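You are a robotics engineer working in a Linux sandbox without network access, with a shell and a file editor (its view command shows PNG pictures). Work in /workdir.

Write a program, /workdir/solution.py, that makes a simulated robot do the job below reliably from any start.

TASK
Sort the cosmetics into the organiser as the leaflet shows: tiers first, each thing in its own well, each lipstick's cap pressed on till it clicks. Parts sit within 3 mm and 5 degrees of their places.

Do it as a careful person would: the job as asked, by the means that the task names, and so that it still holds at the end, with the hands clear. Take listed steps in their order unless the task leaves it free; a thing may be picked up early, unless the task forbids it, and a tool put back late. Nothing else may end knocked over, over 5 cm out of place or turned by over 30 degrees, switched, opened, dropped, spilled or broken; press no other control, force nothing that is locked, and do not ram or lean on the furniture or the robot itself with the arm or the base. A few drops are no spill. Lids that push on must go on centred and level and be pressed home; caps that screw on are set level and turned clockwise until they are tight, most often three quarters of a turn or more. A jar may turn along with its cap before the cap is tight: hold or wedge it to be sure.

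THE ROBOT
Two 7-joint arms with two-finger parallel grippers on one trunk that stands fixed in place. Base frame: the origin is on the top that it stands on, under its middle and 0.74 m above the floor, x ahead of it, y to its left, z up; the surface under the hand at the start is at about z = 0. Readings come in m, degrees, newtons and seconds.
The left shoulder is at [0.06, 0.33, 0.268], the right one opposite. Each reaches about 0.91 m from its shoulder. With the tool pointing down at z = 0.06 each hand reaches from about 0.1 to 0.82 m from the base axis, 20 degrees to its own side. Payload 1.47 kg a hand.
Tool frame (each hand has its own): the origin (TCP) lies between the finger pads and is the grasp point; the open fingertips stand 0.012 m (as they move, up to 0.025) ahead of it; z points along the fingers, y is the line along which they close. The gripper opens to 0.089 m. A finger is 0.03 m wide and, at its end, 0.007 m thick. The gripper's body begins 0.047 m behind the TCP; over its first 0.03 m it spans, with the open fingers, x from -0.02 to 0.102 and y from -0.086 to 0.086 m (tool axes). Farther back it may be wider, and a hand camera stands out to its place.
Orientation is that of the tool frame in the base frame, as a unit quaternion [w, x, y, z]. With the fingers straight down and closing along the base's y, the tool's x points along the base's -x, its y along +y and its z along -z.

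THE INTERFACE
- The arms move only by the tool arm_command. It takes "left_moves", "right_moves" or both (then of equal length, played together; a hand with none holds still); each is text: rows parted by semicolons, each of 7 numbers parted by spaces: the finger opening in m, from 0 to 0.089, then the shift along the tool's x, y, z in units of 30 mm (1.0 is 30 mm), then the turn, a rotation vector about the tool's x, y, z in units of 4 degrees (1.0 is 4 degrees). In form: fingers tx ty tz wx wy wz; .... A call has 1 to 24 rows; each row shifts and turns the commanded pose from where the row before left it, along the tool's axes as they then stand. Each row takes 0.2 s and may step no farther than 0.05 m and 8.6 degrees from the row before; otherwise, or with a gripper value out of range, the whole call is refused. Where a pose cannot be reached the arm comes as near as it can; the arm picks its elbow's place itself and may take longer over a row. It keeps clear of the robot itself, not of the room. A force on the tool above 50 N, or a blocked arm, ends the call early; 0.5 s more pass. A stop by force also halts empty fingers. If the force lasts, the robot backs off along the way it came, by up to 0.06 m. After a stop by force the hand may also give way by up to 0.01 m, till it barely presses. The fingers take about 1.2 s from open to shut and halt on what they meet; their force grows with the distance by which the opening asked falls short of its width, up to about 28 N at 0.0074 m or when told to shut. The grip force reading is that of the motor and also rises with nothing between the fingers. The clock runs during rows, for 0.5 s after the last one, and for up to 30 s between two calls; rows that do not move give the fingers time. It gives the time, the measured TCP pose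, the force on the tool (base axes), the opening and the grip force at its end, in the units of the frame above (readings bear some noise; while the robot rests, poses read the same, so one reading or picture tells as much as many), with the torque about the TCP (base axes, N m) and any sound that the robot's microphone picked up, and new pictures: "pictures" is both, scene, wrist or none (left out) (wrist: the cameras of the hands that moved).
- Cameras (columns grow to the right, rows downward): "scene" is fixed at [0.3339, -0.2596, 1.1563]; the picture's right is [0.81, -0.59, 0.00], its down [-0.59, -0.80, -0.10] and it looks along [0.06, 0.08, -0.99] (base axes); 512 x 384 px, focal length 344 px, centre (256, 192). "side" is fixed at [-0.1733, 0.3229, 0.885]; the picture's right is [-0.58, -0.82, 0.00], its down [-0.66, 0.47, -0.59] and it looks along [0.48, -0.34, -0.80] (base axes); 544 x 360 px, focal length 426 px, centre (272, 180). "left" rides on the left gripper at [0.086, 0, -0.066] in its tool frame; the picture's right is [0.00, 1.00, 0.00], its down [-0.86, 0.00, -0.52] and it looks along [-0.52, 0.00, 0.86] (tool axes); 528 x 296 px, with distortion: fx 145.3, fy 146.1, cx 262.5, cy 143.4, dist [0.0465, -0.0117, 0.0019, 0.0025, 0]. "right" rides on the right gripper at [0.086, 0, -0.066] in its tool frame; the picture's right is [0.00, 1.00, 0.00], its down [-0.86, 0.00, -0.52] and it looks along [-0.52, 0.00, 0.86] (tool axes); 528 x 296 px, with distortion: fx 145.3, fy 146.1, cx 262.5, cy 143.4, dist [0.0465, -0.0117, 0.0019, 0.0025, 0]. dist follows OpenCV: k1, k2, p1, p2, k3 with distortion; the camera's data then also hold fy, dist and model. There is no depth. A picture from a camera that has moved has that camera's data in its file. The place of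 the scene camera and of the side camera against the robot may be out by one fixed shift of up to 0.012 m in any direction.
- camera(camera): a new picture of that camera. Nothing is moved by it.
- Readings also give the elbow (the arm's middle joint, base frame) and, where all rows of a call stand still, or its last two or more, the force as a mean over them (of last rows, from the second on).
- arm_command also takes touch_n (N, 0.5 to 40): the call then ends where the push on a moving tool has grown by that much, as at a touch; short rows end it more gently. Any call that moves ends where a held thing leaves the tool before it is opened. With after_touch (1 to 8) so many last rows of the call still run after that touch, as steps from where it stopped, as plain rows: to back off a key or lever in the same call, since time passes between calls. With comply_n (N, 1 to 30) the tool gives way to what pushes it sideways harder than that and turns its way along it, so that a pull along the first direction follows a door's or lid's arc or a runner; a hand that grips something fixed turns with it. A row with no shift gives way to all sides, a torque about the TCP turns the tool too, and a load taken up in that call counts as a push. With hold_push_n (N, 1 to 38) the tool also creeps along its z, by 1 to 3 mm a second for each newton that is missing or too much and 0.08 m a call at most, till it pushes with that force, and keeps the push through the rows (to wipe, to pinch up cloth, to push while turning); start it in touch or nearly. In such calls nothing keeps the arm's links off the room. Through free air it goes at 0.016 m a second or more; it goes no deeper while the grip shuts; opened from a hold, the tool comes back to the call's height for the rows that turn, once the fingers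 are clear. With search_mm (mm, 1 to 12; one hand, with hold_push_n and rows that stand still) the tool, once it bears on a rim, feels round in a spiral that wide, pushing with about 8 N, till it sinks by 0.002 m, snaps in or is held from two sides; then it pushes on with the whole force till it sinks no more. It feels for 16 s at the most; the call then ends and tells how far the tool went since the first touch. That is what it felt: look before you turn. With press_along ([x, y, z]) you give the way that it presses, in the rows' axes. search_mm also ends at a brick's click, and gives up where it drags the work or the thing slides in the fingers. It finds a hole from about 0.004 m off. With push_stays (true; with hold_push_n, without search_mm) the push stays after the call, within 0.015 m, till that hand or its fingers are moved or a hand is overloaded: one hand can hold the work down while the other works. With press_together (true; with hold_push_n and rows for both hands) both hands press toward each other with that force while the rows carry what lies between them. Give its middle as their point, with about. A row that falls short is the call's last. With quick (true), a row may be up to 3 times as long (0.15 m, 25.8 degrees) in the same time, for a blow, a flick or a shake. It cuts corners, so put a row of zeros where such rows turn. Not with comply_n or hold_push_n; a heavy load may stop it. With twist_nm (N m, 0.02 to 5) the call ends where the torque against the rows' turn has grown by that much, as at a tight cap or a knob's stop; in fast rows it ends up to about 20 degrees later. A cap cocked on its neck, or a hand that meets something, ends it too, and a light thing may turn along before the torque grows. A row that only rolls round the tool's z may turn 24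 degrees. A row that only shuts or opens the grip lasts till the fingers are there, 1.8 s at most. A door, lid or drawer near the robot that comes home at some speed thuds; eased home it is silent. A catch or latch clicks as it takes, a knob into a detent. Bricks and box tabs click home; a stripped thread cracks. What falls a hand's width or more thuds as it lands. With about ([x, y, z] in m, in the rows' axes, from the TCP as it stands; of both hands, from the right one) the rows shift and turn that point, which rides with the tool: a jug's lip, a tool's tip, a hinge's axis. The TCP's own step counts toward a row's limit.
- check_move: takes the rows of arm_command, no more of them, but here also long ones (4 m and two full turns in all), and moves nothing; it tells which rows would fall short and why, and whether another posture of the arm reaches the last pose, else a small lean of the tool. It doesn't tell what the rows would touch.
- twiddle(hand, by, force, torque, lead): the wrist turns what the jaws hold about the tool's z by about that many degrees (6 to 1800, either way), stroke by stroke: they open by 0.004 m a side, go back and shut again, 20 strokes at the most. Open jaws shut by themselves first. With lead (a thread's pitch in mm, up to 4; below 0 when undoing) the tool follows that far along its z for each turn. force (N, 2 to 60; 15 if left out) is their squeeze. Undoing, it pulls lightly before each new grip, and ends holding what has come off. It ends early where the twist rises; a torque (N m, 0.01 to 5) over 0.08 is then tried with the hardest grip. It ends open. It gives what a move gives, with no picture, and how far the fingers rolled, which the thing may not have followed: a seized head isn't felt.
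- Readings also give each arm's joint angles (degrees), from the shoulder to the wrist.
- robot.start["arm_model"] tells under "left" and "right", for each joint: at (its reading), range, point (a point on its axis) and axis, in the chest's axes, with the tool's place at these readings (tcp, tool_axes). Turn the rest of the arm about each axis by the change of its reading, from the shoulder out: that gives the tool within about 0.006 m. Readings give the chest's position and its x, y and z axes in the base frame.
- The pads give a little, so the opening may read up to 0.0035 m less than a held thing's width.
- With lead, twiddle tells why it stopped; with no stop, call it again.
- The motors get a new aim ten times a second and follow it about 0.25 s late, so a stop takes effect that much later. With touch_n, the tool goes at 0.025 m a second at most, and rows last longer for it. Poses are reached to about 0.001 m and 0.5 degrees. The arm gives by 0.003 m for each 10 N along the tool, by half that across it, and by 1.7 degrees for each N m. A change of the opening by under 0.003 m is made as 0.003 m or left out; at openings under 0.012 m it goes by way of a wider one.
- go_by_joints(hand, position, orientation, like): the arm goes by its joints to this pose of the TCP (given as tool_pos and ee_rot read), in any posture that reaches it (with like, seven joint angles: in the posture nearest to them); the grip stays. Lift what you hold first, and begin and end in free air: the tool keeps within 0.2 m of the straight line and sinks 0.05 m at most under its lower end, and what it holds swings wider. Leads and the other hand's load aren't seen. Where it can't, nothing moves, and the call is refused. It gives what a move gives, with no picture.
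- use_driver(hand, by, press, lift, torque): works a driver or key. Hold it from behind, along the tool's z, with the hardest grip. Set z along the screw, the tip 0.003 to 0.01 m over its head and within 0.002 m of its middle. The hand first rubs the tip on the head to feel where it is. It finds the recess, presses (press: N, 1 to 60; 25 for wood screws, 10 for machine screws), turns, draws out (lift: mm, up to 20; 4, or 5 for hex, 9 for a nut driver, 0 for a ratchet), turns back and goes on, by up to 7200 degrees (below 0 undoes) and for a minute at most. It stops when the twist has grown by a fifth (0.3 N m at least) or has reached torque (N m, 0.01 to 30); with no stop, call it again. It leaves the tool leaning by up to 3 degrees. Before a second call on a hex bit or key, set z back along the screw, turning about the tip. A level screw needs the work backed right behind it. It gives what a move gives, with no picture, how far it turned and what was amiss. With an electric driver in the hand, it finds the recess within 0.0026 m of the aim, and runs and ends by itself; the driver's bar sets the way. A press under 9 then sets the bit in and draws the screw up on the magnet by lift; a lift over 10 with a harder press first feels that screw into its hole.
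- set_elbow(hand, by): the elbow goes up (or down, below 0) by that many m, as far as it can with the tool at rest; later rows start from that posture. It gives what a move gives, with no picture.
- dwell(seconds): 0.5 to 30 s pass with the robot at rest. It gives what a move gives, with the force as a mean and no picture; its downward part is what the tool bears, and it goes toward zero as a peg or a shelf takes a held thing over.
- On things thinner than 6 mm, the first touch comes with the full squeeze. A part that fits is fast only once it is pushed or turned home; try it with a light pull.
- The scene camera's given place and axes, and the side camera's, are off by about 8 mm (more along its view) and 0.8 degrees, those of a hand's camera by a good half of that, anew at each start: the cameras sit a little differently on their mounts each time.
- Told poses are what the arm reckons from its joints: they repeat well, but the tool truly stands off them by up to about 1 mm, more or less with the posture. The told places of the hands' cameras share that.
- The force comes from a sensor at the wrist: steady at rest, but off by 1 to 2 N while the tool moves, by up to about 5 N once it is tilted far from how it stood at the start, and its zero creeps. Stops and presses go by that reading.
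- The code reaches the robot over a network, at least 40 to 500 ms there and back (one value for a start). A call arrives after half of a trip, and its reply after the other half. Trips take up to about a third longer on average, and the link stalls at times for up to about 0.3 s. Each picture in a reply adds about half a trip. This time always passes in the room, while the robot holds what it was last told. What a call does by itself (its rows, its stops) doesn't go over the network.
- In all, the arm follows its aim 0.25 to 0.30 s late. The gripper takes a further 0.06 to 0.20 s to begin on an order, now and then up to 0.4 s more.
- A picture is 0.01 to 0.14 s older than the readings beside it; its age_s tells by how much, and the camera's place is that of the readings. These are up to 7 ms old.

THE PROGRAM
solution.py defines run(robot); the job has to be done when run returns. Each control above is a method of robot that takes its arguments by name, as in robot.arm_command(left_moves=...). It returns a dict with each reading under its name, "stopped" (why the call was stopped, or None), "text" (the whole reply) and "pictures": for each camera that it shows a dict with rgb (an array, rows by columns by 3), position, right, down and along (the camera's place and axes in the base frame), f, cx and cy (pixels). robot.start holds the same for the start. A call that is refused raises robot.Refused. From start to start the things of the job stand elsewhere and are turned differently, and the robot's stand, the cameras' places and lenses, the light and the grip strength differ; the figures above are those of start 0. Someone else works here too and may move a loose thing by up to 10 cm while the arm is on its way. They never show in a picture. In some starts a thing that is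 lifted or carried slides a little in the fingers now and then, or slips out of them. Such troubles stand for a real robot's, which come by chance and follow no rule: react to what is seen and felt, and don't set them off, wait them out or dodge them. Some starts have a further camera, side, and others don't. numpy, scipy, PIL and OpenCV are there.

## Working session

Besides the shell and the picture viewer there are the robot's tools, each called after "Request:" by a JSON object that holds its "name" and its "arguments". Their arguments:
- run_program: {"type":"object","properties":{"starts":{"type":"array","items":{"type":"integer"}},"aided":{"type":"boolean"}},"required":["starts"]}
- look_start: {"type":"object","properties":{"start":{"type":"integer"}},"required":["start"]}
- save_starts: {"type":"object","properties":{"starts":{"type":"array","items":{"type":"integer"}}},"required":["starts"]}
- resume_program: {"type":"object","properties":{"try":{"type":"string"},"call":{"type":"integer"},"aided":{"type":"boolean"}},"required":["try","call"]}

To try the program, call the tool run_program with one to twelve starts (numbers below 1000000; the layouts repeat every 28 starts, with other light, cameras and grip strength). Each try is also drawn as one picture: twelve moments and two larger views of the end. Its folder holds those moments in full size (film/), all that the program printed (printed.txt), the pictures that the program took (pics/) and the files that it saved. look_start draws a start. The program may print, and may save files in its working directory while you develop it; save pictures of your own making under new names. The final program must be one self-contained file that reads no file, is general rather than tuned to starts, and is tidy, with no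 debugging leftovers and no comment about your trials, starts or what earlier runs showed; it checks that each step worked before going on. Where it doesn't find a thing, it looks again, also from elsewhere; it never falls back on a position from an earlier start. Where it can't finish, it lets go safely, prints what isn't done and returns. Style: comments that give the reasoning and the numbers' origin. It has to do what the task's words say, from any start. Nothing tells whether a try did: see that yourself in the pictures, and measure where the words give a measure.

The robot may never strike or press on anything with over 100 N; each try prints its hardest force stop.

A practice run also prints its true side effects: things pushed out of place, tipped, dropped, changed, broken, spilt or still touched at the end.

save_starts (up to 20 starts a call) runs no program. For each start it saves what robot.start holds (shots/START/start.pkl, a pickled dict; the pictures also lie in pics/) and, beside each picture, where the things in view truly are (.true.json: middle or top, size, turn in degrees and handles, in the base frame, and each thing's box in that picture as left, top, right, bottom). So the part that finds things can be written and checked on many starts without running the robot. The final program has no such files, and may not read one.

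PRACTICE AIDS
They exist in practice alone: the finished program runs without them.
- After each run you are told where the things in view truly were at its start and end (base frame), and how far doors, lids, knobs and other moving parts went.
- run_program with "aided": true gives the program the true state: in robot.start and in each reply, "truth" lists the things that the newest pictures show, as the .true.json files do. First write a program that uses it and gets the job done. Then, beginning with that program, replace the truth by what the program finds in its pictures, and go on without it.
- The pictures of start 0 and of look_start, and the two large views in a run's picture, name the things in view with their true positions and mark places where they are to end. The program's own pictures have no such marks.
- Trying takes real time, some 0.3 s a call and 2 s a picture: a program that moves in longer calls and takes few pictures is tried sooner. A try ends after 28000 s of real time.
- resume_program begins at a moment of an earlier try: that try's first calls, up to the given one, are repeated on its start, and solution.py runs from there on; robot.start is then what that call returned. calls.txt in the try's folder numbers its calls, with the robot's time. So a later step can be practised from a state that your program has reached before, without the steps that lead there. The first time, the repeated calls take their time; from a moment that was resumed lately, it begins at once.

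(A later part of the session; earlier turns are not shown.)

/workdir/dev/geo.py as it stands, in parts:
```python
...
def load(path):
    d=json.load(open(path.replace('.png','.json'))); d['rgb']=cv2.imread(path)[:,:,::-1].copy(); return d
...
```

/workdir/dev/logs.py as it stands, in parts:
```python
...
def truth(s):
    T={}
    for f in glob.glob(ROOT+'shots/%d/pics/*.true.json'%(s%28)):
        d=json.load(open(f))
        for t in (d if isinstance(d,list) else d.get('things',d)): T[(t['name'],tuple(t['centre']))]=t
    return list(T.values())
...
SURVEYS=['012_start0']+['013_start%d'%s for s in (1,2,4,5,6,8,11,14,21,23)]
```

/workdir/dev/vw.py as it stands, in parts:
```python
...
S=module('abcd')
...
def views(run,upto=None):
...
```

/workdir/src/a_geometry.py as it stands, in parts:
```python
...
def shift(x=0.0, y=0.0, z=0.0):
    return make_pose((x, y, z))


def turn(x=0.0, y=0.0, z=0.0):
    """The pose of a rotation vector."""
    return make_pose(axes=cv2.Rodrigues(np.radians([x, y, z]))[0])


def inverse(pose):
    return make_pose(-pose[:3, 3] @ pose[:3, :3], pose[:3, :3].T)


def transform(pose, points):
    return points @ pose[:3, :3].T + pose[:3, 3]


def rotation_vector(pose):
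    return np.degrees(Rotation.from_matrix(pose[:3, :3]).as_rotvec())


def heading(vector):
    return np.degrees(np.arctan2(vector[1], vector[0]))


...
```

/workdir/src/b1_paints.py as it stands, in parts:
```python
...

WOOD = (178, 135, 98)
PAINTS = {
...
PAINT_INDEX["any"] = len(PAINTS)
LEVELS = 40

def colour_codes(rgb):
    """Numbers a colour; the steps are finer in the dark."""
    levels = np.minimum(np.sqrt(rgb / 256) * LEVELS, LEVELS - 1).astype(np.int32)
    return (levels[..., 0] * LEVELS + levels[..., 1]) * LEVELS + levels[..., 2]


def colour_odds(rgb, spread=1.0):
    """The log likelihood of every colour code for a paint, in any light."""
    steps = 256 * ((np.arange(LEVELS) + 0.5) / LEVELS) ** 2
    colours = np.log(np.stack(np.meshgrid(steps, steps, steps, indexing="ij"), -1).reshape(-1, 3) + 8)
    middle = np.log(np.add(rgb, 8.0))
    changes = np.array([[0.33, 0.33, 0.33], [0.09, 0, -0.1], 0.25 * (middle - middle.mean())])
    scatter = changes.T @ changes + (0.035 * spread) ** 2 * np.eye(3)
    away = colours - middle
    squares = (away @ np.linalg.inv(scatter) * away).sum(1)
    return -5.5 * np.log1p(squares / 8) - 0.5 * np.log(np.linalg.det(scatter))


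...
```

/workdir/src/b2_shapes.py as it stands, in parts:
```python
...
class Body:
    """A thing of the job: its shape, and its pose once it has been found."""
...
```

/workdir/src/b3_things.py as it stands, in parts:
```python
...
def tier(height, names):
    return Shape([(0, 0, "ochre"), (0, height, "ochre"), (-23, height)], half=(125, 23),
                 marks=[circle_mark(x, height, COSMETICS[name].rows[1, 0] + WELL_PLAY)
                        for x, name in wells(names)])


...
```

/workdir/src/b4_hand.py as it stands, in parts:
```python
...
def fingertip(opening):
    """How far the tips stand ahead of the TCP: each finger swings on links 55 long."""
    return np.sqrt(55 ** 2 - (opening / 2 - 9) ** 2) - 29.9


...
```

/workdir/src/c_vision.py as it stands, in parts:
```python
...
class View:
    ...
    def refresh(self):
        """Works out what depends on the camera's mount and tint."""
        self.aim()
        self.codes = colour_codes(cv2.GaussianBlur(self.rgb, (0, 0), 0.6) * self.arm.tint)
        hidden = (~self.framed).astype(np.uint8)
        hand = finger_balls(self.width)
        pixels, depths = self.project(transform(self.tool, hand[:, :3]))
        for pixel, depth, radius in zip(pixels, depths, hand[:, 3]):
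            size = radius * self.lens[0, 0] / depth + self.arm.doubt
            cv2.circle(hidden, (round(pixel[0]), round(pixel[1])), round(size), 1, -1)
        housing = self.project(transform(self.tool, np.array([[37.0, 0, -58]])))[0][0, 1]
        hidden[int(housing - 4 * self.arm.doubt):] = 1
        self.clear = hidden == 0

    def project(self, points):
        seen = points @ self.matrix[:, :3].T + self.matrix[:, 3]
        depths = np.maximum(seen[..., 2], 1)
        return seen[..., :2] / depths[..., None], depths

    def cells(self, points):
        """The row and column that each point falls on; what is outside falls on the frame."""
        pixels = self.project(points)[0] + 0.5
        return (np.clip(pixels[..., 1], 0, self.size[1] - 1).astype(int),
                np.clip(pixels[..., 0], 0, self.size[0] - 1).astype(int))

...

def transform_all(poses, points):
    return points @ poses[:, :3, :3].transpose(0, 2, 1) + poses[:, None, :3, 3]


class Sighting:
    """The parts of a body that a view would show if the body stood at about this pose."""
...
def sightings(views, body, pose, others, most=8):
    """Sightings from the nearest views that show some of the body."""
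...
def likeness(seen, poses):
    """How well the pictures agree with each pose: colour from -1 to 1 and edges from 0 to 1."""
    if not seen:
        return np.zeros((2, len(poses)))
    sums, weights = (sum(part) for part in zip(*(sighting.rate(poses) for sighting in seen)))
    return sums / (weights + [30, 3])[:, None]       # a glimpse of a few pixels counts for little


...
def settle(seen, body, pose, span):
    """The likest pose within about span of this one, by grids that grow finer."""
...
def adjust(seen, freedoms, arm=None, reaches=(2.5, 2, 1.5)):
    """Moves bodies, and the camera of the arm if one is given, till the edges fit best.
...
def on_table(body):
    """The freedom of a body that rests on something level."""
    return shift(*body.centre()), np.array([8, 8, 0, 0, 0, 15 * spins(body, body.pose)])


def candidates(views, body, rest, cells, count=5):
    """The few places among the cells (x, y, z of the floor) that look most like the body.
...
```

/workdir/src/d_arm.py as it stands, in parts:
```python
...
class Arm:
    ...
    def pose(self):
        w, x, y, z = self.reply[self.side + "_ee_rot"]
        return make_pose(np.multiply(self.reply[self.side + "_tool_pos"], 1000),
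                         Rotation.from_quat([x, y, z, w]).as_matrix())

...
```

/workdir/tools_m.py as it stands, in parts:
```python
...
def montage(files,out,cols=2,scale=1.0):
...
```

```bash
cd /workdir && cat src/d_arm.py dev/logs.py dev/vw.py dev/t1.py dev/t_survey.py dev/rec.py
```

```text
# ---------------------------------------------------------------------------------------------
# Arms
# ---------------------------------------------------------------------------------------------

ROW_SHIFT, ROW_TURN, ROWS_PER_CALL = 30.0, 4.0, 24    # the units and the limit of arm_command
MOST_TURN = 8.0                                        # a row may turn by 8.6
FAST, CARRY, FEEL, CREEP = 45.0, 35.0, 4.0, 1.5        # row lengths; a row takes 0.2 s


class Arm:
    """One arm: its kinematics, the pose that it was last told and what its hand holds."""

    def __init__(self, robot, side):
        self.robot, self.side = robot, side
        self.outward = 1 if side == "left" else -1
        self.reply = robot.start
        model = robot.start["arm_model"][side]
        chest = make_pose(np.multiply(robot.start["chest position"], 1000),
                          np.transpose(robot.start["chest axes"]))
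        self.zero, self.limits = np.array(model["at"]), np.array(model["range"])
        self.pivots = transform(chest, np.multiply(model["point"], 1000))
        self.axes = unit(np.array(model["axis"]) @ chest[:3, :3].T)
        self.tool = chest @ make_pose(np.multiply(model["tcp"], 1000),
                                      np.transpose(model["tool_axes"]))
        self.shoulder = self.pivots[0]
        self.aim = self.pose()
        self.opening = WIDEST
        self.mount, self.tint = CAMERA, np.ones(3)    # the camera's pose on the tool, its gains
        self.doubt = 9                                # pixels by which the mount may be out
        self.held, self.grip = None, None    # the body in the hand and its pose in the tool frame

    def pose(self):
        w, x, y, z = self.reply[self.side + "_ee_rot"]
        return make_pose(np.multiply(self.reply[self.side + "_tool_pos"], 1000),
                         Rotation.from_quat([x, y, z, w]).as_matrix())

    def width(self):
        return 1000 * self.reply[self.side + "_gripper_width"]

    def joints(self):
        return np.array(self.reply[self.side + "_joint angles"])

    def forward(self, joints):
        """The tool's pose, and each joint's pivot and axis, at these joint angles."""
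        pose, pivots, axes = np.eye(4), [], []
        for pivot, axis, angle in zip(self.pivots, self.axes, joints - self.zero):
            pivots.append(transform(pose, pivot))
            axes.append(pose[:3, :3] @ axis)
            pose = pose @ shift(*pivot) @ turn(*(axis * angle)) @ shift(*-pivot)
        return pose @ self.tool, np.array(pivots), np.array(axes)

    def azimuth(self, pose):
        return heading(pose[:3, 3] - self.shoulder)

    def posture(self, goal):
        """Joint angles for a tool pose, or None where it is out of reach.

        The elbow is kept high, clear of all that stands on the table. It swings out only as far
        as it takes to keep the last joint off the end of its range.
        """
        wrist = goal @ shift(z=-250)
        joints = np.array([self.azimuth(wrist) * self.axes[0, 2], -10, 0, 130, 0, 60, 0.0])
        pose, _, axes = self.forward(joints)
        roll = wrap(heading((inverse(pose) @ goal)[:3, 0]) * (axes[6] @ pose[:3, 2]))
        joints[6] = np.clip(roll, -160, 160)
        for _ in range(40):
            pose, pivots, axes = self.forward(joints)
            miss = np.r_[goal[:3, 3] - pose[:3, 3], 5 * rotation_vector(goal @ inverse(pose))]
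            slopes = np.r_[np.radians(np.cross(axes, pose[:3, 3] - pivots)).T, 5 * axes.T]
            excess = joints - np.clip(joints, self.limits[:, 0] + 15, self.limits[:, 1] - 15)
            pull = np.array([0, 0, 0.004, 0, 0.002, 0, 0]) + 0.05 * (excess != 0)
            away = np.where(excess != 0, excess, joints)
            step = np.linalg.lstsq(np.r_[slopes, np.diag(pull), 0.003 * np.eye(7)],
                                   np.r_[miss, -pull * away, np.zeros(7)], rcond=None)[0]
            joints += step * min(1, 20 / (abs(step).max() + 1e-9))
            joints = np.clip(joints, self.limits[:, 0] + 4, self.limits[:, 1] - 4)
            if abs(step).max() < 0.3:
                break
        distance, angle = gap(self.forward(joints)[0], goal)
        return joints if distance < 0.5 and angle < 0.2 else None

    @staticmethod
    def line(start, goal, step):
        """Poses along a straight line, a row apart; the start is left out."""
        way, spin = goal[:3, 3] - start[:3, 3], rotation_vector(inverse(start) @ goal)
        count = int(max(np.linalg.norm(way) / step, np.linalg.norm(spin) / MOST_TURN)) + 1
        return [shift(*way * part) @ start @ turn(*spin * part)
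                for part in np.arange(1, count + 1) / count]

    def arc(self, start, goal, joints, step):
        """Poses along an arc round the shoulder, rolled the way that the last joint allows."""
        def polar(pose):
            lean = np.degrees(np.arcsin((turn(z=-tool_yaw(pose)) @ pose)[0, 2]))
            return np.array([np.linalg.norm(pose[:2, 3] - self.shoulder[:2]), self.azimuth(pose),
                             pose[2, 3], tool_yaw(pose), lean])

        first, change = polar(start), polar(goal) - polar(start)
        roll = (joints[6] - self.joints()[6]) * (self.axes[6] @ self.tool[:3, 2])
        change[3] = change[1] - roll + wrap(change[3] - change[1] + roll)
        sweep = np.radians(change[1]) * (first[0] + max(change[0], 0))
        count = int(max(np.linalg.norm([change[0], sweep, change[2]]) / step,
                        np.hypot(change[3], change[4]) / (MOST_TURN - 0.5))) + 1
        poses = []
        for part in np.arange(1, count) / count:
            radius, azimuth, z, yaw, lean = first + part * change
            x, y = self.shoulder[:2] + radius * turn(z=azimuth)[:2, 0]
            poses.append(tool_pose((x, y, z), yaw, lean))
        return poses + self.line(poses[-1] if poses else start, goal, step)

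    def follow(self, poses, **options):
        """Sends the poses as rows. Returns why the arm was stopped, or None."""
        for first in range(0, len(poses), ROWS_PER_CALL):
            rows, before = [], self.aim
            for pose in poses[first:first + ROWS_PER_CALL]:
                step = inverse(before) @ pose
                rows.append(" ".join("%.5f" % value for value in (
                    self.opening / 1000, *step[:3, 3] / ROW_SHIFT,
                    *rotation_vector(step) / ROW_TURN)))
                before = pose
            self.reply = self.robot.arm_command(**{self.side + "_moves": ";".join(rows)}, **options)
            if self.reply["stopped"]:
                self.aim = self.pose()
                return self.reply["stopped"]
            self.aim = before
        return None

    def move(self, goal, step=FAST, **options):
        return self.follow(self.line(self.aim, goal, step), **options)

    def by_joints(self, goal, joints):
        x, y, z, w = Rotation.from_matrix(goal[:3, :3]).as_quat().tolist()
        try:
            self.reply = self.robot.go_by_joints(
                hand=self.side, position=(goal[:3, 3] / 1000).tolist(), orientation=[w, x, y, z],
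                like=joints.tolist())
        except self.robot.Refused as refusal:
            raise Trouble("the %s arm can't get there: %s" % (self.side, refusal))
        self.aim = goal

    def fingers(self, opening):
        """A row that only works the grip lasts till the fingers are there."""
        self.opening = min(opening, WIDEST)
        self.follow([self.aim] * 3)

    def look(self):
        self.follow([self.aim], pictures="wrist")
        return View(self)


import pickle,glob,cv2,numpy as np,json,os,sys,types
ROOT='/workdir/'
np.set_printoptions(suppress=True,precision=2,linewidth=200)
def load_log(run):
    """calls of a run with their pictures put back in"""
    log=pickle.load(open(ROOT+'runs/%s/log.pkl'%run,'rb'))
    ims={}
    for f in glob.glob(ROOT+'runs/%s/pics/*.png'%run):
        im=cv2.imread(f)[:,:,::-1].copy(); ims[int(im.astype('int64').sum())]=im
    for name,kw,r in log:
        if isinstance(r,dict):
            for p in r['pictures'].values(): p['rgb']=ims.get(p['rgb'])
    return log
def truth(s):
    T={}
    for f in glob.glob(ROOT+'shots/%d/pics/*.true.json'%(s%28)):
        d=json.load(open(f))
        for t in (d if isinstance(d,list) else d.get('things',d)): T[(t['name'],tuple(t['centre']))]=t
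    return list(T.values())
def module(parts='abcde'):
    m=types.ModuleType('S')
    for f in sorted(glob.glob(ROOT+'src/[%s]*_*.py'%parts)):
        exec(compile(open(f).read(),f,'exec'),m.__dict__)
    return m
sys.path.insert(0,ROOT)
from tools_m import montage
SURVEYS=['012_start0']+['013_start%d'%s for s in (1,2,4,5,6,8,11,14,21,23)]
from logs import *
S=module('abcd')
class Rb: pass
def views(run,upto=None):
    log=load_log(run);rb=Rb();rb.start=log[0][2]
    arms={s:S.Arm(rb,s) for s in('left','right')};V=[]
    for n,kw,r in log[1:upto]:
        if isinstance(r,dict):
            for s in arms:
                if s in r['pictures']:
                    arms[s].reply=r;V.append(S.View(arms[s]))
    return arms,V
def show(v,bodies=(),sc=2,mask=True,others=None):
    im=v.rgb[:,:,::-1].copy()
    if mask: im[~v.clear]=im[~v.clear]//2+np.array([40,0,40],np.uint8)
    im=cv2.resize(im,None,fx=sc,fy=sc,interpolation=cv2.INTER_CUBIC)
    for b in bodies:
        if b.pose is None: continue
        s=S.Sighting(v,b,b.pose,[o for o in (others or bodies) if o.pose is not None])
        for u in (v.project(S.transform(b.pose,s.points))[0]+.5)*sc-.5:
            cv2.circle(im,(int(u[0]*16),int(u[1]*16)),10,(0,255,0),-1,cv2.LINE_AA,4)
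    return im
from vw import *
import time
arms,V=views('012_start0')
c=np.array([1.0,6.15,0]);arms['right'].mount=S.CAMERA@S.shift(*c)@S.turn(*np.degrees([-.001,-.001,.003]));arms['right'].doubt=2
for v in V: v.refresh()
R=[v for v in V if v.arm.side=='right']
B=[]
for n,sh,rest in (('leaflet',S.LEAFLET,S.LEAFLET_REST),('base',S.BASE,np.eye(4)),('blue',S.BLUE_TRAY,np.eye(4)),('dark',S.DARK_TRAY,np.eye(4))):
    t=time.time();b=S.Body(n,sh);st=sh.half.min()/3.5
    cells=np.stack(np.meshgrid(np.arange(80,760,st),np.arange(-850,650,st),[0]),-1).reshape(-1,3)
    best=None
    for p in S.candidates(V,b,rest,cells,3):
        p=S.settle(S.sightings(V,b,p,B),b,p,st);l=S.likeness(S.sightings(V,b,p,B),p[None])[:,0]
        print(n,p[:3,3],S.heading(p[:3,0]),l,time.time()-t)
        if best is None or l.sum()>best: best=l.sum();b.pose=p
    B.append(b)
montage([show(V[i],B) for i in (0,2,7,9)],'../tmp/a.png',2,.95)
WIDEST=89.0
def View(a): return None
def go(a,T):
    q=a.posture(T)
    if q is None: print('no ik',a.side,T[:3,3]);return False
    s=a.follow(a.arc(a.aim,T,q,FAST))
    d=abs(a.joints()-q).max();g=gap(a.pose(),T)
    if s or g[0]>2.5: print(a.side,T[:3,3].round(),round(tool_yaw(T)),'dq %.0f gap %.1f %.1f'%(d,*g),q.round(),a.joints().round() if d>10 else '',s or '')
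    if d>50 or g[0]>2 or g[1]>1:
        try: a.by_joints(T,q)
        except Trouble as e: print(e)
    return True
def run(robot):
    L,R=Arm(robot,'left'),Arm(robot,'right')
    for a in (L,R):
        a.move(shift(z=max(0,300-a.aim[2,3]))@a.aim)
    park=lambda a: go(a,tool_pose((130,700*a.outward,300),-100*a.outward+0))
    park(L)
    for a,ys in ((R,(-50,-250,-450,-650)),(L,(450,250,50))):
        for y in ys[::-a.outward if False else 1]:
            if go(a,tool_pose((460,y,230),-90*a.outward)): a.look()
        for y in ys[::-1]:
            if go(a,tool_pose((260,y,230),90*a.outward)): a.look()
        for x,y,z,yaw in ((400,-150,160,-60),(330,-150,160,30),(300,-100,160,120)) if a is R else ((400,100,160,60),(330,150,160,-30),(300,100,160,-120)):
            if go(a,tool_pose((x,y,z),yaw)): a.look()
        a.move(shift(z=100)@a.aim)
        park(a)
        robot.camera(camera='scene')


class _Recorder:
    def __init__(self, robot):
        self._r = robot; self.start = robot.start; self.Refused = robot.Refused
        self._log = [('start', {}, self._strip(robot.start))]
    def _strip(self, r):
        r = dict(r); r['pictures'] = {k: {a: (b if a != 'rgb' else int(b.astype('int64').sum())) for a, b in p.items()} for k, p in r.get('pictures', {}).items()}
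        return r
    def __getattr__(self, name):
        def call(**kw):
            try:
                r = getattr(self._r, name)(**kw)
            except self.Refused as e:
                self._log.append((name, kw, str(e))); raise
            self._log.append((name, kw, self._strip(r)))
            if len(self._log) % 40 == 0: self._save()
            return r
        return call
    def _save(self):
        import pickle
        pickle.dump(self._log, open('log.pkl', 'wb'))


_run = run


def run(robot):
    rec = _Recorder(robot)
    try:
        _run(rec)
    finally:
        rec._save()
```

View /workdir/start0/pics/000_scene.png

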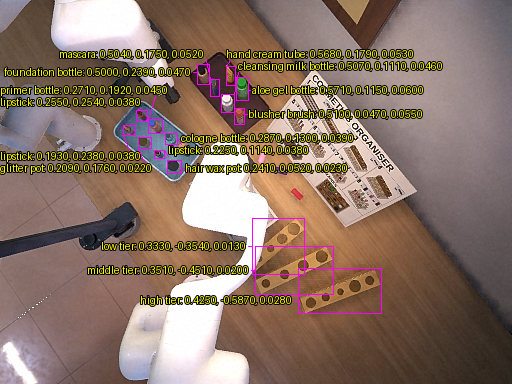

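```bash
cd /workdir && ls runs runs/012_start0 runs/012_start0/pics shots/0 shots/0/pics && cat tools_m.py && python3 -c "
import sys;sys.path.insert(0,'dev')
from logs import *
for t in truth(0): print(t)
" | cut -c1-260; cat dev/l8.py
```

```text
runs:
003_start0
004_start0
005_start0
006_start0
007_start0
008_start0
009_start0
010_start0
012_start0
013_start1
013_start11
013_start14
013_start2
013_start21
013_start23
013_start4
013_start5
013_start6
013_start8

runs/012_start0:
calls.txt
film
film.png
log.pkl
pics
printed.txt
solution.py

runs/012_start0/pics:
000_left.json
000_left.png
000_right.json
000_right.png
000_scene.json
000_scene.png
000_side.json
000_side.png
010_right.json
010_right.png
013_right.json
013_right.png
015_right.json
015_right.png
018_right.json
018_right.png
023_right.json
023_right.png
026_right.json
026_right.png
028_right.json
028_right.png
032_right.json
032_right.png
034_right.json
034_right.png
037_right.json
037_right.png
041_right.json
041_right.png
047_scene.json
047_scene.png
049_left.json
049_left.png
053_left.json
053_left.png
056_left.json
056_left.png
059_left.json
059_left.png
061_left.json
061_left.png
064_left.json
064_left.png
066_left.json
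066_left.png
069_left.json
069_left.png
073_left.json
073_left.png
078_scene.json
078_scene.png

shots/0:
pics
start.pkl

shots/0/pics:
000_left.json
000_left.png
000_left.true.json
000_right.json
000_right.png
000_right.true.json
000_scene.json
000_scene.png
000_scene.true.json
000_side.json
000_side.png
000_side.true.json
import cv2,numpy as np,sys,glob
def montage(files,out,cols=2,scale=1.0):
    ims=[cv2.imread(f) if isinstance(f,str) else f for f in files]
    ims=[cv2.resize(i,None,fx=scale,fy=scale,interpolation=cv2.INTER_CUBIC) for i in ims]
    h=max(i.shape[0] for i in ims);w=max(i.shape[1] for i in ims)
    rows=(len(ims)+cols-1)//cols
    M=np.zeros((rows*h,cols*w,3),np.uint8)
    for k,i in enumerate(ims):
        M[k//cols*h:k//cols*h+i.shape[0],k%cols*w:k%cols*w+i.shape[1]]=i
    cv2.imwrite(out,M)
if __name__=='__main__':
    montage(sys.argv[4:],sys.argv[1],int(sys.argv[2]),float(sys.argv[3]))
{'name': 'low tier', 'centre': [0.333, -0.354, 0.013], 'size': [0.25, 0.046, 0.025], 'yaw': 3.0, 'tilt': 0, 'foot_top_z': [0.0, 0.025], 'box': [-6, 4, 103, 127]}
{'name': 'lipstick', 'centre': [0.255, 0.254, 0.038], 'size': [0.021, 0.021, 0.07], 'yaw': -75.0, 'tilt': 0, 'foot_top_z': [0.003, 0.073], 'box': [310, 28, 328, 43]}
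{'name': 'lipstick', 'centre': [0.193, 0.238, 0.038], 'size': [0.021, 0.021, 0.07], 'yaw': -75.0, 'tilt': 0, 'foot_top_z': [0.003, 0.073], 'box': [307, -21, 328, 4]}
{'name': 'lipstick', 'centre': [0.225, 0.114, 0.038], 'size': [0.021, 0.021, 0.07], 'yaw': -75.0, 'tilt': 0, 'foot_top_z': [0.003, 0.073], 'box': [243, 7, 255, 26]}
{'name': 'glitter pot', 'centre': [0.209, 0.176, 0.022], 'size': [0.031, 0.031, 0.037], 'yaw': -75.0, 'tilt': 0, 'foot_top_z': [0.003, 0.04], 'box': [272, -9, 290, 18]}
{'name': 'hair wax pot', 'centre': [0.241, 0.052, 0.023], 'size': [0.037, 0.037, 0.04], 'yaw': -75.0, 'tilt': 0, 'foot_top_z': [0.003, 0.043], 'box': [207, 13, 230, 39]}
{'name': 'middle tier', 'centre': [0.351, -0.451, 0.02], 'size': [0.25, 0.046, 0.04], 'yaw': -12.0, 'tilt': 0, 'foot_top_z': [0.0, 0.04], 'box': [-29, 15, 64, 137]}
{'name': 'cologne bottle', 'centre': [0.287, 0.13, 0.039], 'size': [0.025, 0.025, 0.072], 'yaw': -75.0, 'tilt': 0, 'foot_top_z': [0.003, 0.075], 'box': [251, 47, 264, 61]}
{'name': 'primer bottle', 'centre': [0.271, 0.192, 0.045], 'size': [0.028, 0.028, 0.084], 'yaw': -75.0, 'tilt': 0, 'foot_top_z': [0.003, 0.087], 'box': [279, 35, 297, 54]}
{'name': 'foundation bottle', 'centre': [0.5, 0.239, 0.047], 'size': [0.032, 0.032, 0.086], 'yaw': -87.0, 'tilt': 0, 'foot_top_z': [0.004, 0.09], 'box': [289, 131, 305, 155]}
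{'name': 'cleansing milk bottle', 'centre': [0.507, 0.111, 0.046], 'size': [0.036, 0.036, 0.084], 'yaw': -87.0, 'tilt': 0, 'foot_top_z': [0.004, 0.088], 'box': [246, 132, 259, 156]}
{'name': 'high tier', 'centre': [0.425, -0.587, 0.028], 'size': [0.25, 0.046, 0.055], 'yaw': 163.0, 'tilt': 0, 'foot_top_z': [0.0, 0.055], 'box': [-29, 60, 34, 160]}
{'name': 'hand cream tube', 'centre': [0.568, 0.179, 0.053], 'size': [0.034, 0.026, 0.098], 'yaw': -87.0, 'tilt': 0, 'foot_top_z': [0.004, 0.102], 'box': [270, 151, 283, 174]}
{'name': 'aloe gel bottle', 'centre': [0.571, 0.115, 0.06], 'size': [0.035, 0.035, 0.112], 'yaw': -87.0, 'tilt': 0, 'foot_top_z': [0.004, 0.116], 'box': [248, 151, 261, 181]}
{'name': 'mascara', 'centre': [0.504, 0.175, 0.052], 'size': [0.019, 0.019, 0.096], 'yaw': -87.0, 'tilt': 0, 'foot_top_z': [0.004, 0.1], 'box': [271, 134, 280, 157]}
{'name': 'blusher brush', 'centre': [0.51, 0.047, 0.055], 'size': [0.031, 0.031, 0.102], 'yaw': -87.0, 'tilt': 0, 'foot_top_z': [0.004, 0.106], 'box': [222, 135, 237, 161]}
from ef import *
import os
L8=pickle.load(open('../runs/008_start0/log.pkl','rb'))
TH={}
for h,t,r in L8: TH.setdefault(t,[]).append(r['pictures'][h])
f6=sorted(glob.glob('../runs/006_start0/pics/*_right.png'))
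def ld(f):
    d=load(f);return {k:(np.array(v) if isinstance(v,list) else v) for k,v in d.items()}
P6=[ld(f) for f in f6]
TH['aloe']=P6[-12:-6];TH['blusher']=P6[-6:]
ORG=P6[-16:-12];TIER=P6[1:-16]
CAL=np.array([1.0,6.15,0.0,-0.1,-0.1,0.3])
```

```bash
cd /workdir/dev && cat > t2.py <<'E'
from vw import *
ims=[]
for run in SURVEYS:
    arms,V=views(run)
    for s in arms:
        W=[v for v in V if v.arm.side==s]
        px=[]
        for v in W:
            g=np.stack(np.meshgrid(np.arange(150,520,10),np.arange(-700,500,10),[0]),-1).reshape(-1,3)
            c=v.cells(g);ok=v.clear[c]&(np.linalg.norm(g-v.eye,axis=1)<450)
            px.append(np.median(v.rgb[c][ok],0))
        px=np.array(px);print(run,s,len(W),np.median(px,0),px[:,0].astype(int))
    L=[v for v in V if v.arm.side=='left']
    ims.append(L[1].rgb[:,:,::-1])
montage(ims,'../tmp/a.png',3,1.0)
E
python3 t2.py
```

```text
012_start0 left 9 [162. 134. 114.] [164 147 195 188 117 151 143 166 162]
012_start0 right 11 [159. 126.  86.] [156 205 159 131 136 156 167 201 168 180 157]
013_start1 left 9 [147. 125. 110.] [114 116 198 168 106 115 147 170 179]
013_start1 right 11 [152. 117.  88.] [151 180 123 122 127 136 162 182 152 184 178]
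013_start2 left 9 [121. 108.  88.] [110 141 151 123 106 118 119 121 137]
013_start2 right 11 [164. 121.  90.] [129 167 169 143 156 163 199 192 165 164 145]
013_start4 left 9 [102.  80.  69.] [105 104 113  93  93 102 109  88  82]
013_start4 right 11 [127.  94.  75.] [109 148 126 103 118 130 143 144 136 127 109]
013_start5 left 9 [154. 135. 114.] [129 142 154 179 134 142 162 175 180]
013_start5 right 11 [155. 121.  98.] [172 162 129 124 124 141 155 169 149 180 161]
013_start6 left 9 [137. 111.  92.] [120 124 149 138 123 133 137 150 144]
013_start6 right 11 [139. 109.  86.] [135 169 136 112 125 139 172 156 136 139 152]
013_start8 left 9 [117.  96.  92.] [121  96 151 105  92 130 132 117  94]
013_start8 right 11 [131. 100.  81.] [124 160 131 110 126 128 171 152 138 131 122]
013_start11 left 9 [142. 119. 104.] [118  96 178 143  90 142 129 142 148]
013_start11 right 11 [153. 123.  97.] [160 173 148 124 116 136 153 155 161 159 140]
013_start14 left 9 [146.5 113.   92. ] [ 89 167 172 160 140  92 116 146 152]
013_start14 right 11 [149. 110.  80.] [167 165 122 110 107 112 149 157 141 153 168]
013_start21 left 9 [89. 80. 68.] [100  79 100  88  86 107  93  85  89]
013_start21 right 11 [127. 100.  79.] [108 157 123 105 123 143 147 127 140 160 105]
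013_start23 left 9 [103.  85.  72.] [113 103 107  89  93 110 109  94 103]
013_start23 right 11 [161. 126. 111.] [130 169 166 138 150 176 182 169 161 141 127]
```

View /workdir/tmp/a.png

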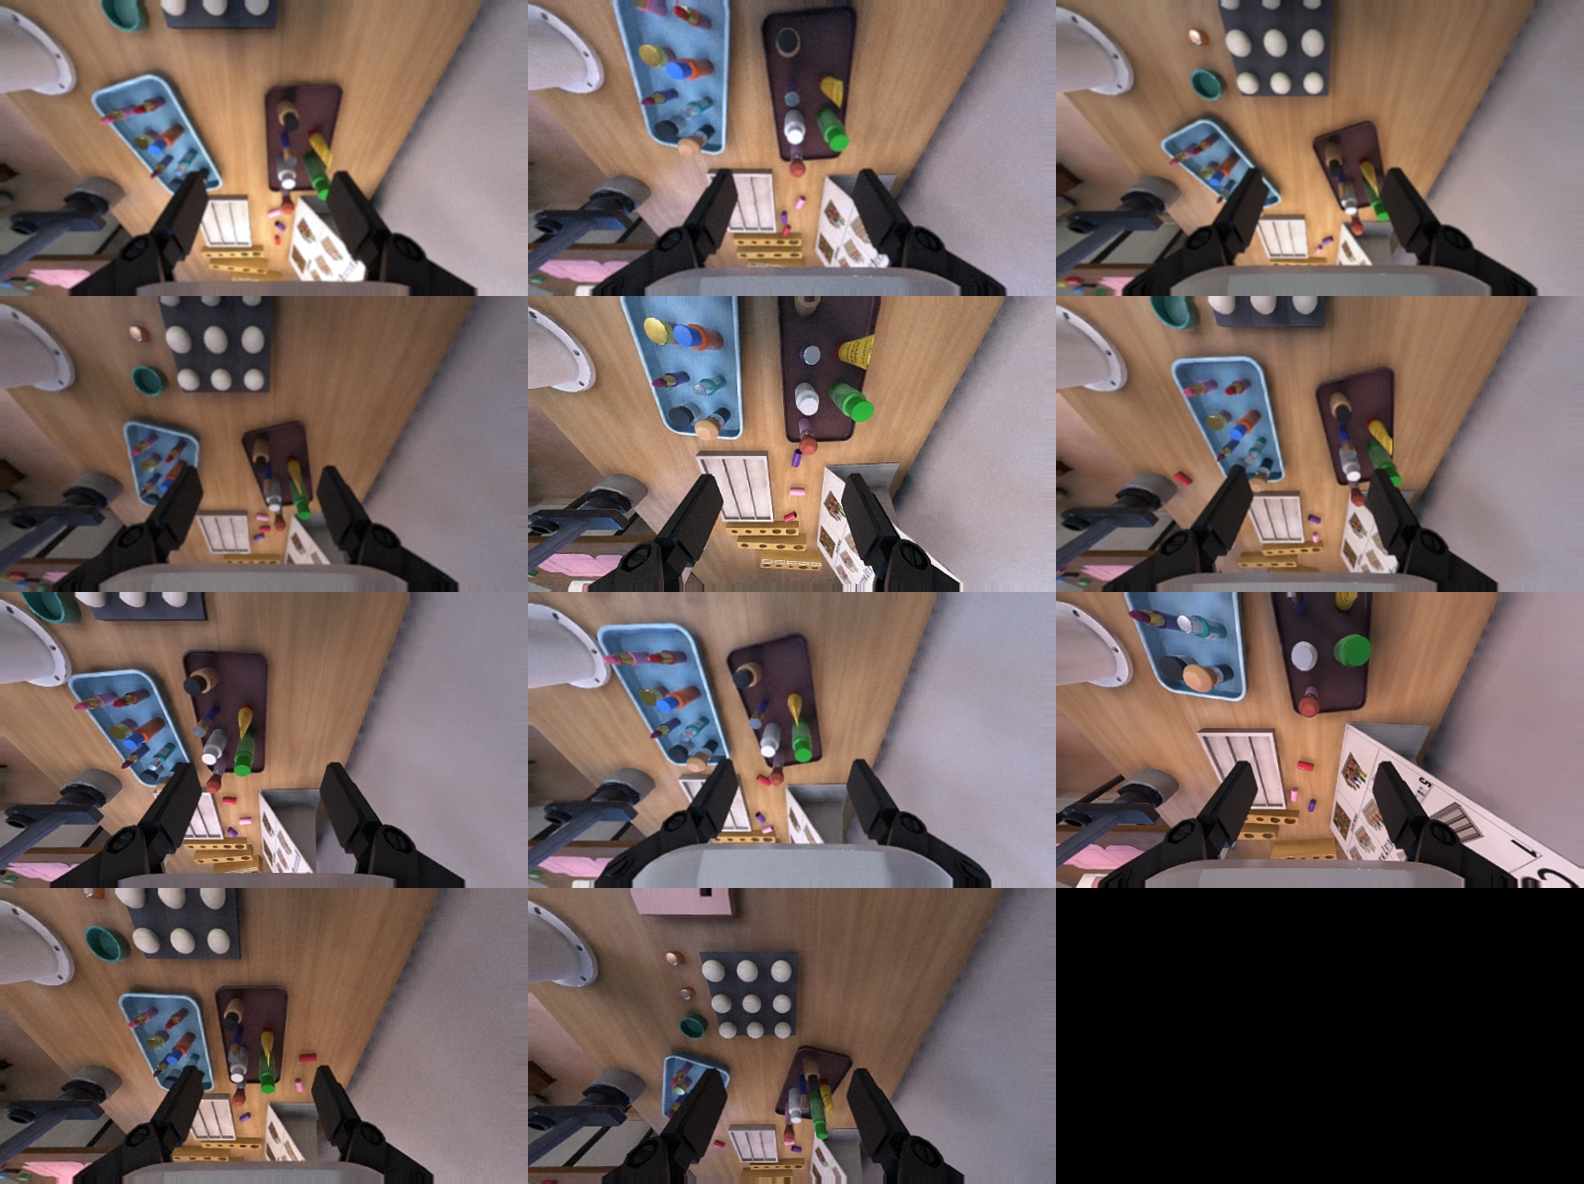

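```bash
cd /workdir/dev && cat > t3.py <<'E'
from vw import *
import time
def tint(views):
    g=np.stack(np.meshgrid(np.arange(100,560,12),np.arange(-700,600,12),[0]),-1).reshape(-1,3)
    L=[]
    for v in views:
        c=v.cells(g);ok=v.clear[c]&(np.linalg.norm(g-v.eye,axis=1)<500);L.append(np.log(v.rgb[c][ok]+8.))
    L=np.vstack(L);ch=L-L.mean(1,keepdims=True);w0=np.log(np.add(S.WOOD,8.));c=w0-w0.mean()
    for wd in (.15,.1,.07,.05,.05):
        w=np.exp(-((ch-c)**2).sum(1)/2/wd**2);c=w@ch/w.sum()
    return np.exp(w@L/w.sum())-8,w.sum()/len(w)
def truth_bodies(s):
    B={}
    nm={'hand cream tube':'tube','aloe gel bottle':'aloe','blusher brush':'blusher','cologne bottle':'cologne','primer bottle':'primer','foundation bottle':'foundation','cleansing milk bottle':'milk','glitter pot':'glitter','hair wax pot':'wax','kabuki brush':'kabuki'}
    for t in truth(s):
        n=nm.get(t['name'],t['name'])
        P=S.shift(t['centre'][0]*1000,t['centre'][1]*1000,t['foot_top_z'][0]*1000)@S.turn(z=t['yaw'])
        B.setdefault(n,[]).append(P)
    return B
if __name__=='__main__':
  for run in SURVEYS:
    arms,V=views(run)
    print(run,[(tint([v for v in V if v.arm is a])) for a in arms.values()],sorted((k,len(v)) for k,v in truth_bodies(int(run.split('start')[1])).items() if k not in S.COSMETICS and k not in S.TIERS))
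E
python3 t3.py
```

```text
012_start0 [(array([183.46, 140.33, 104.04]), np.float64(0.31331208504187064)), (array([170.73, 124.25,  87.  ]), np.float64(0.39862121723866273))] [('lipstick', 3)]
013_start1 [(array([167.26, 129.41, 102.48]), np.float64(0.2668946968451977)), (array([155.75, 115.56,  83.78]), np.float64(0.3725155158502771))] [('lipstick', 3)]
013_start2 [(array([143.56, 108.46,  80.39]), np.float64(0.2759662848908621)), (array([164.18, 118.16,  82.75]), np.float64(0.38494061037036176))] [('lipstick', 3)]
013_start4 [(array([115.04,  85.32,  65.96]), np.float64(0.28559574933225873)), (array([132.3 ,  98.35,  75.29]), np.float64(0.37752828905695734))] [('lipstick', 3)]
013_start5 [(array([163.64, 127.7 , 100.41]), np.float64(0.2770211575700298)), (array([150.31, 118.65,  93.51]), np.float64(0.4323729542650591))] [('lipstick', 3)]
013_start6 [(array([145.96, 110.38,  84.75]), np.float64(0.34799789677382026)), (array([147.75, 108.64,  81.13]), np.float64(0.4132767152892466))] [('lipstick', 3)]
013_start8 [(array([144.85, 110.1 ,  88.43]), np.float64(0.3139703162882615)), (array([137.82, 102.98,  79.08]), np.float64(0.35828076200642667))] [('lipstick', 3)]
013_start11 [(array([154.59, 122.18, 100.81]), np.float64(0.2548322108072614)), (array([149.12, 114.18,  88.42]), np.float64(0.34899441175421586))] [('lipstick', 3)]
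013_start14 [(array([144.24, 102.92,  78.76]), np.float64(0.2621276556868365)), (array([133.84, 100.36,  77.29]), np.float64(0.41451575195213336))] [('lipstick', 3)]
013_start21 [(array([123.8 ,  90.77,  69.11]), np.float64(0.24090348195190062)), (array([135.94, 102.98,  74.97]), np.float64(0.36348029619821676))] [('lipstick', 3)]
013_start23 [(array([111.76,  85.18,  69.49]), np.float64(0.4137045915007791)), (array([162.87, 125.74, 102.6 ]), np.float64(0.37146312231750106))] [('lipstick', 3)]
```

```bash
cd /workdir && python3 - <<'E'
import re
p='src/b1_paints.py';s=open(p).read()
s=s.replace("WOOD = (178, 135, 98)","WOOD = (150, 113, 86)")
open(p,'w').write(s)
p='src/c_vision.py';s=open(p).read()
s=s.replace('''def transform_all(''','''def white_balance(views):
    """The gains that give the table its usual colour: it is the commonest one near that."""
    grid = np.stack(np.meshgrid(np.arange(100, 560, 12), np.arange(-700, 600, 12), [0]), -1)
    samples = []
    for view in views:
        cells = view.cells(grid)
        near = np.linalg.norm(grid - view.eye, axis=-1) < 500
        samples.append(np.log(view.rgb[cells][view.clear[cells] & near] + 8.0))
    away = np.vstack(samples) - np.log(np.add(WOOD, 8.0))
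    hues, cast = away - away.mean(1, keepdims=True), np.zeros(3)
    for width in (0.15, 0.1, 0.07, 0.05, 0.05):
        weights = np.exp(-0.5 * ((hues - cast) ** 2).sum(1) / width ** 2)
        cast = np.average(hues, 0, weights)
    return np.exp(-np.average(away, 0, weights))


def transform_all(''')
s=s.replace("self.codes = colour_codes(cv2.GaussianBlur(self.rgb, (0, 0), 0.6) * self.arm.tint)","self.codes = colour_codes((cv2.GaussianBlur(self.rgb, (0, 0), 0.6) + 8.0) * self.arm.tint)")
open(p,'w').write(s)
p='src/b1_paints.py';s=open(p).read()
s=s.replace('''    levels = np.minimum(np.sqrt(rgb / 256) * LEVELS, LEVELS - 1).astype(np.int32)''','''    levels = np.minimum(np.sqrt(rgb / 400) * LEVELS, LEVELS - 1).astype(np.int32)''')
s=s.replace('''    steps = 256 * ((np.arange(LEVELS) + 0.5) / LEVELS) ** 2
    colours = np.log(np.stack(np.meshgrid(steps, steps, steps, indexing="ij"), -1).reshape(-1, 3) + 8)''','''    steps = 400 * ((np.arange(LEVELS) + 0.5) / LEVELS) ** 2
    colours = np.log(np.stack(np.meshgrid(steps, steps, steps, indexing="ij"), -1).reshape(-1, 3))''')
s=s.replace("LEVELS = 40","LEVELS = 56")
open(p,'w').write(s)
E
cd dev && cat > t4.py <<'E'
from t3 import *
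import pickle,sys
OUT={}
for run in SURVEYS:
    t0=time.time()
    arms,V=views(run);s=int(run.split('start')[1]);T=truth_bodies(s)
    for a in arms.values():
        a.tint=S.white_balance([v for v in V if v.arm is a])
    for v in V: v.refresh()
    B=[]
    for n,(h,d,y,names) in S.TIERS.items():
        b=S.Body(n,S.tier(h,names));b.pose=T[n][0];B.append(b)
    for n,sh,rest in (('leaflet',S.LEAFLET,S.LEAFLET_REST),('base',S.BASE,np.eye(4))):
        b=S.Body(n,sh);st=sh.half.min()/3.5
        cells=np.stack(np.meshgrid(np.arange(80,760,st),np.arange(-850,650,st),[0]),-1).reshape(-1,3)
        best=None
        for p in S.candidates(V,b,rest,cells,3):
            p=S.settle(S.sightings(V,b,p,B),b,p,st);l=S.likeness(S.sightings(V,b,p,B),p[None])[:,0]
            if best is None or l.sum()>best: best=l.sum();b.pose=p;L=l
        B.append(b);print(run,n,b.pose[:3,3],round(S.heading(b.pose[:3,0]),1),L,end=' | ')
    print()
    C=[]
    for n in S.COSMETICS:
        if n in T: b=S.Body(n,S.COSMETICS[n]);b.pose=T[n][0];C.append(b)
    for a in (arms['right'],arms['left']):
        W=[v for v in V if v.arm is a];seen=[]
        for b in B:
            if b.name=='leaflet': continue
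            for sg in S.sightings(W,b,b.pose,B+C):
                if sg.pixel_counts.sum()<1500: continue
                p=S.settle([sg],b,b.pose,12);seen.append(S.Sighting(sg.view,b,p,B+C))
        sup=S.adjust(seen,{b:S.on_table(b) for b in B},a)
        m=S.inverse(S.CAMERA)@a.mount;print('  ',a.side,len(seen),round(sup),m[:3,3],S.rotation_vector(m),end=' -> ')
        for rep in range(2):
            for v in W: v.arm.doubt=3;v.refresh()
            seen=[sg for b in B+C if b.name!='leaflet' for sg in S.sightings(W,b,b.pose,B+C)]
            sup=S.adjust(seen,{b:S.on_table(b) for b in B+C},a)
        m=S.inverse(S.CAMERA)@a.mount;print(round(sup),m[:3,3],S.rotation_vector(m))
    print('   err',[ '%s %.1f'%(b.name[:5],np.linalg.norm((b.pose-T[b.name][0])[:2,3])) for b in B+C if b.name in T],round(time.time()-t0))
    OUT[run]=dict(mount={k:a.mount for k,a in arms.items()},tint={k:a.tint for k,a in arms.items()},pose={b.name:b.pose for b in B+C})
pickle.dump(OUT,open('cal1.pkl','wb'))
E
python3 t4.py
```

```text
012_start0 leaflet [ 728.59 -240.58   80.  ] -88.7 [0.72 0.48] | 012_start0 base [ 332.1  -165.84    0.  ] 90.3 [0.68 0.62] | 
   right 24 2912 [ 1.05  6.11 -0.19] [-0.11  0.    0.16] -> 5423 [ 0.92  6.11 -0.16] [-0.1   0.02  0.17]
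   left 20 597 [-3.69  3.8   6.76] [-0.27  0.09  0.03] -> 3464 [-2.97  2.47  6.91] [-0.45 -0.03  0.1 ]
   err ['low t 0.7', 'middl 1.3', 'high  0.7', 'tube 1.3', 'aloe 0.5', 'masca 0.6', 'blush 1.2', 'colog 0.6', 'prime 0.8', 'found 0.2', 'milk 0.5', 'glitt 0.4', 'wax 1.3'] 10
013_start1 leaflet [465.08 -79.46  80.  ] -179.9 [0.74 0.22] | 013_start1 base [329.96 -56.87   0.  ] 89.5 [0.52 0.7 ] | 
   right 22 2350 [-0.17 -3.21  0.41] [ 0.19 -0.02  0.03] -> 4481 [-0.3  -3.18  0.38] [0.19 0.01 0.03]
   left 13 67 [ 3.1   3.56 -5.71] [-0.5   0.36  0.06] -> 1702 [-1.04  7.14 -6.68] [0.2  0.68 0.05]
   err ['low t 1.2', 'middl 3.9', 'high  15.3', 'tube 7.7', 'aloe 5.3', 'masca 3.7', 'blush 4.7', 'colog 2.4', 'prime 4.4', 'found 0.8', 'milk 2.4', 'glitt 3.8', 'wax 2.3'] 9
013_start2 leaflet [ 325.43 -325.64   80.  ] 104.5 [0.27 0.18] | 013_start2 base [ 785.09 -599.12    0.  ] 126.1 [-0.24  0.13] | 
   right 17 719 [ 2.03 -0.84 -0.38] [-0.26 -0.07 -0.01] -> 3592 [ 2.38 -0.67  0.25] [-0.22 -0.16 -0.15]
   left 16 0 [0. 0. 0.] [0. 0. 0.] -> 1676 [-0.43  0.25  1.94] [-0.51 -0.12  0.08]
   err ['low t 3.5', 'middl 2.2', 'high  22.6', 'tube 3.8', 'aloe 3.7', 'masca 4.1', 'blush 4.2', 'colog 4.5', 'prime 3.1', 'found 3.5', 'milk 4.5', 'glitt 4.7', 'wax 2.7'] 9
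013_start4 leaflet [ 313.94 -349.51   80.  ] 112.1 [0.16 0.13] | 013_start4 base [ 315.77 -275.44    0.  ] 83.5 [0.58 0.48] | 
   right 10 734 [ 1.15 -4.18 -1.65] [-0.41 -0.41  0.09] -> 3942 [-0.82 -5.24 -1.07] [-0.48 -0.1   0.33]
   left 14 0 [0. 0. 0.] [0. 0. 0.] -> 1687 [3.36 1.16 0.04] [-0.34 -0.08 -0.36]
   err ['low t 6.5', 'middl 9.3', 'high  15.4', 'tube 2.9', 'aloe 2.8', 'masca 1.0', 'blush 1.2', 'colog 0.3', 'prime 1.1', 'found 3.3', 'milk 2.4', 'glitt 1.0', 'wax 1.2'] 9
013_start5 leaflet [ 752.11 -145.02   80.  ] -94.9 [0.69 0.24] | 013_start5 base [328.35 -15.32   0.  ] 90.0 [0.52 0.59] | 
   right 27 3088 [-2.71  2.68  8.05] [-0.2   0.42 -0.05] -> 5078 [-2.96  2.74  8.07] [-0.19  0.47 -0.05]
   left 19 1152 [ 6.82 -0.04  6.9 ] [-0.16  0.15  0.26] -> 4957 [ 6.64 -0.63  7.11] [-0.25  0.21  0.29]
   err ['low t 0.4', 'middl 0.4', 'high  0.9', 'tube 8.7', 'aloe 0.6', 'masca 0.5', 'blush 0.1', 'colog 0.8', 'prime 0.1', 'found 0.8', 'milk 0.5', 'glitt 1.0', 'wax 0.8'] 10
013_start6 leaflet [ 748.87 -220.21   80.  ] -83.1 [0.3  0.27] | 013_start6 base [ 330.85 -161.85    0.  ] 89.7 [0.71 0.62] | 
   right 26 3140 [ 3.36 -0.22  1.04] [-0.19  0.17 -0.03] -> 5670 [ 3.3  -0.24  1.04] [-0.19  0.18 -0.03]
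   left 20 714 [6.97 2.83 2.63] [-0.06  0.05  0.11] -> 4071 [7.4  1.84 2.32] [-0.18  0.01  0.16]
   err ['low t 2.6', 'middl 0.9', 'high  3.2', 'tube 0.6', 'aloe 0.2', 'masca 0.6', 'blush 0.7', 'colog 0.1', 'prime 0.4', 'found 0.2', 'milk 0.5', 'glitt 0.3', 'wax 1.5'] 10
013_start8 leaflet [404.68 -76.51  80.  ] -135.4 [0.6  0.22] | 013_start8 base [ 227.67 -164.95    0.  ] 89.7 [0.46 0.64] | 
   right 16 1450 [ 2.16  0.92 -8.62] [0.11 0.23 0.07] -> 3040 [ 2.01  1.21 -8.46] [0.16 0.25 0.05]
   left 14 81 [ 5.66 -1.61  2.19] [ 0.07  0.07 -0.12] -> 2283 [4.61 0.84 1.56] [-0.13 -0.01  0.13]
   err ['low t 0.9', 'middl 1.7', 'high  3.0', 'tube 5.7', 'aloe 1.4', 'masca 3.1', 'blush 1.0', 'colog 1.9', 'prime 4.8', 'found 1.3', 'milk 2.7', 'glitt 3.1', 'wax 0.3'] 9
013_start11 leaflet [ 728.91 -173.52   80.  ] -43.2 [0.8  0.22] | 013_start11 base [ 225.34 -111.45    0.  ] 89.4 [0.54 0.65] | 
   right 28 2507 [-2.84  1.95 11.26] [0.37 0.15 0.05] -> 5202 [-2.47  2.23 11.45] [ 0.42  0.15 -0.01]
   left 18 578 [-7.22  5.52 -3.48] [ 0.54  0.86 -1.15] -> 3768 [-0.32  5.03 -3.2 ] [ 0.12 -0.36 -0.16]
   err ['low t 30.1', 'middl 3.6', 'high  19.7', 'tube 0.4', 'aloe 0.7', 'masca 1.0', 'blush 0.8', 'colog 0.6', 'prime 0.9', 'found 0.9', 'milk 0.7', 'glitt 0.9', 'wax 3.2'] 9
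013_start14 leaflet [752.56 -37.25  80.  ] -56.5 [0.18 0.25] | 013_start14 base [278.84  35.5    0.  ] 90.3 [0.58 0.68] | 
   right 29 3161 [-2.96  6.63 -5.89] [-0.02  0.02  0.33] -> 4126 [-3.04  6.66 -5.86] [-0.02  0.04  0.32]
   left 17 1613 [4.02 5.99 2.73] [ 0.76 -0.31 -0.14] -> 4683 [4.38 5.55 2.83] [ 0.72 -0.36 -0.14]
   err ['low t 1.0', 'middl 1.3', 'high  2.1', 'tube 9.9', 'aloe 0.8', 'masca 1.0', 'blush 0.7', 'colog 1.1', 'prime 0.6', 'found 5.6', 'milk 1.0', 'glitt 0.8', 'wax 0.7'] 8
013_start21 leaflet [ 737.01 -328.5    80.  ] -23.2 [0.   0.18] | 013_start21 base [ 280.8  -209.06    0.  ] 88.4 [0.5  0.61] | 
   right 24 3102 [ 5.2  -0.45 -4.82] [-0.66  0.1  -0.4 ] -> 5656 [ 4.97 -0.51 -4.84] [-0.66  0.13 -0.41]
   left 19 478 [ 3.49 -1.31 -3.69] [-0.16  0.46  0.11] -> 4461 [ 2.59 -3.66 -4.02] [-0.47  0.81 -0.28]
   err ['low t 3.0', 'middl 2.0', 'high  2.6', 'tube 3.0', 'aloe 1.2', 'masca 0.6', 'blush 0.4', 'colog 0.2', 'prime 0.8', 'found 0.9', 'milk 0.6', 'glitt 1.0', 'wax 1.1'] 9
013_start23 leaflet [647.4 495.1  80. ] -172.6 [-0.    0.24] | 013_start23 base [ 328.5  -356.61    0.  ] 89.2 [-0.8   0.61] | 
   right 23 2389 [-4.96 -3.58  2.15] [-0.26 -0.02 -0.26] -> 6137 [-5.32 -3.73  2.23] [-0.25  0.04 -0.25]
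   left 18 265 [ 8.28 -7.32  5.99] [-0.62 -0.11 -0.29] -> 2902 [ 4.08 -2.92  6.81] [0.29 0.02 0.03]
   err ['low t 28.7', 'middl 26.1', 'high  41.2', 'tube 1.1', 'aloe 1.7', 'masca 1.3', 'blush 1.0', 'colog 1.4', 'prime 1.1', 'found 0.3', 'milk 1.1', 'glitt 1.2', 'wax 4.5'] 9
```

```bash
cd /workdir/dev && cat > t5.py <<'E'
from t3 import *
C=pickle.load(open('cal1.pkl','rb'));ims=[]
for run,side in (('012_start0','right'),('013_start5','left'),('013_start14','right'),('013_start11','right')):
    arms,V=views(run);a=arms[side];a.mount=C[run]['mount'][side];W=[v for v in V if v.arm is a]
    for v in W: v.aim()
    im=np.percentile([v.rgb for v in W],80,axis=0).astype(np.uint8)[:,:,::-1];v=W[0];sc=3
    im=cv2.resize(im,None,fx=sc,fy=sc,interpolation=cv2.INTER_CUBIC)
    y,z=v.width/2,S.fingertip(v.width)
    for sd in(-1,1):
        P=np.array([(-15,sd*y,z-40),(-15,sd*y,z),(15,sd*y,z),(15,sd*(y+7),z),(15,sd*(y+7),z-25)])
        u=(v.project(S.transform(v.tool,P))[0]+.5)*sc-.5
        cv2.polylines(im,[(u*16).astype(np.int32)],False,(0,255,0),1,cv2.LINE_AA,4)
    u=(v.project(S.transform(v.tool,np.array([(37.,yy,-58) for yy in(-30,30)])))[0]+.5)*sc-.5
    cv2.polylines(im,[(u*16).astype(np.int32)],False,(0,0,255),1,cv2.LINE_AA,4)
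    print(v.width,v.lens[1,2],u[0,1]/sc)
    ims.append(im[120*sc:,110*sc:410*sc])
montage(ims,'../tmp/a.png',2,1.0)
E
python3 t5.py
```

```text
88.8 143.4 287.5043554277322
88.8 143.4 367.97919229049984
88.7 143.4 264.63457379740436
88.8 143.4 399.4108271564227
```

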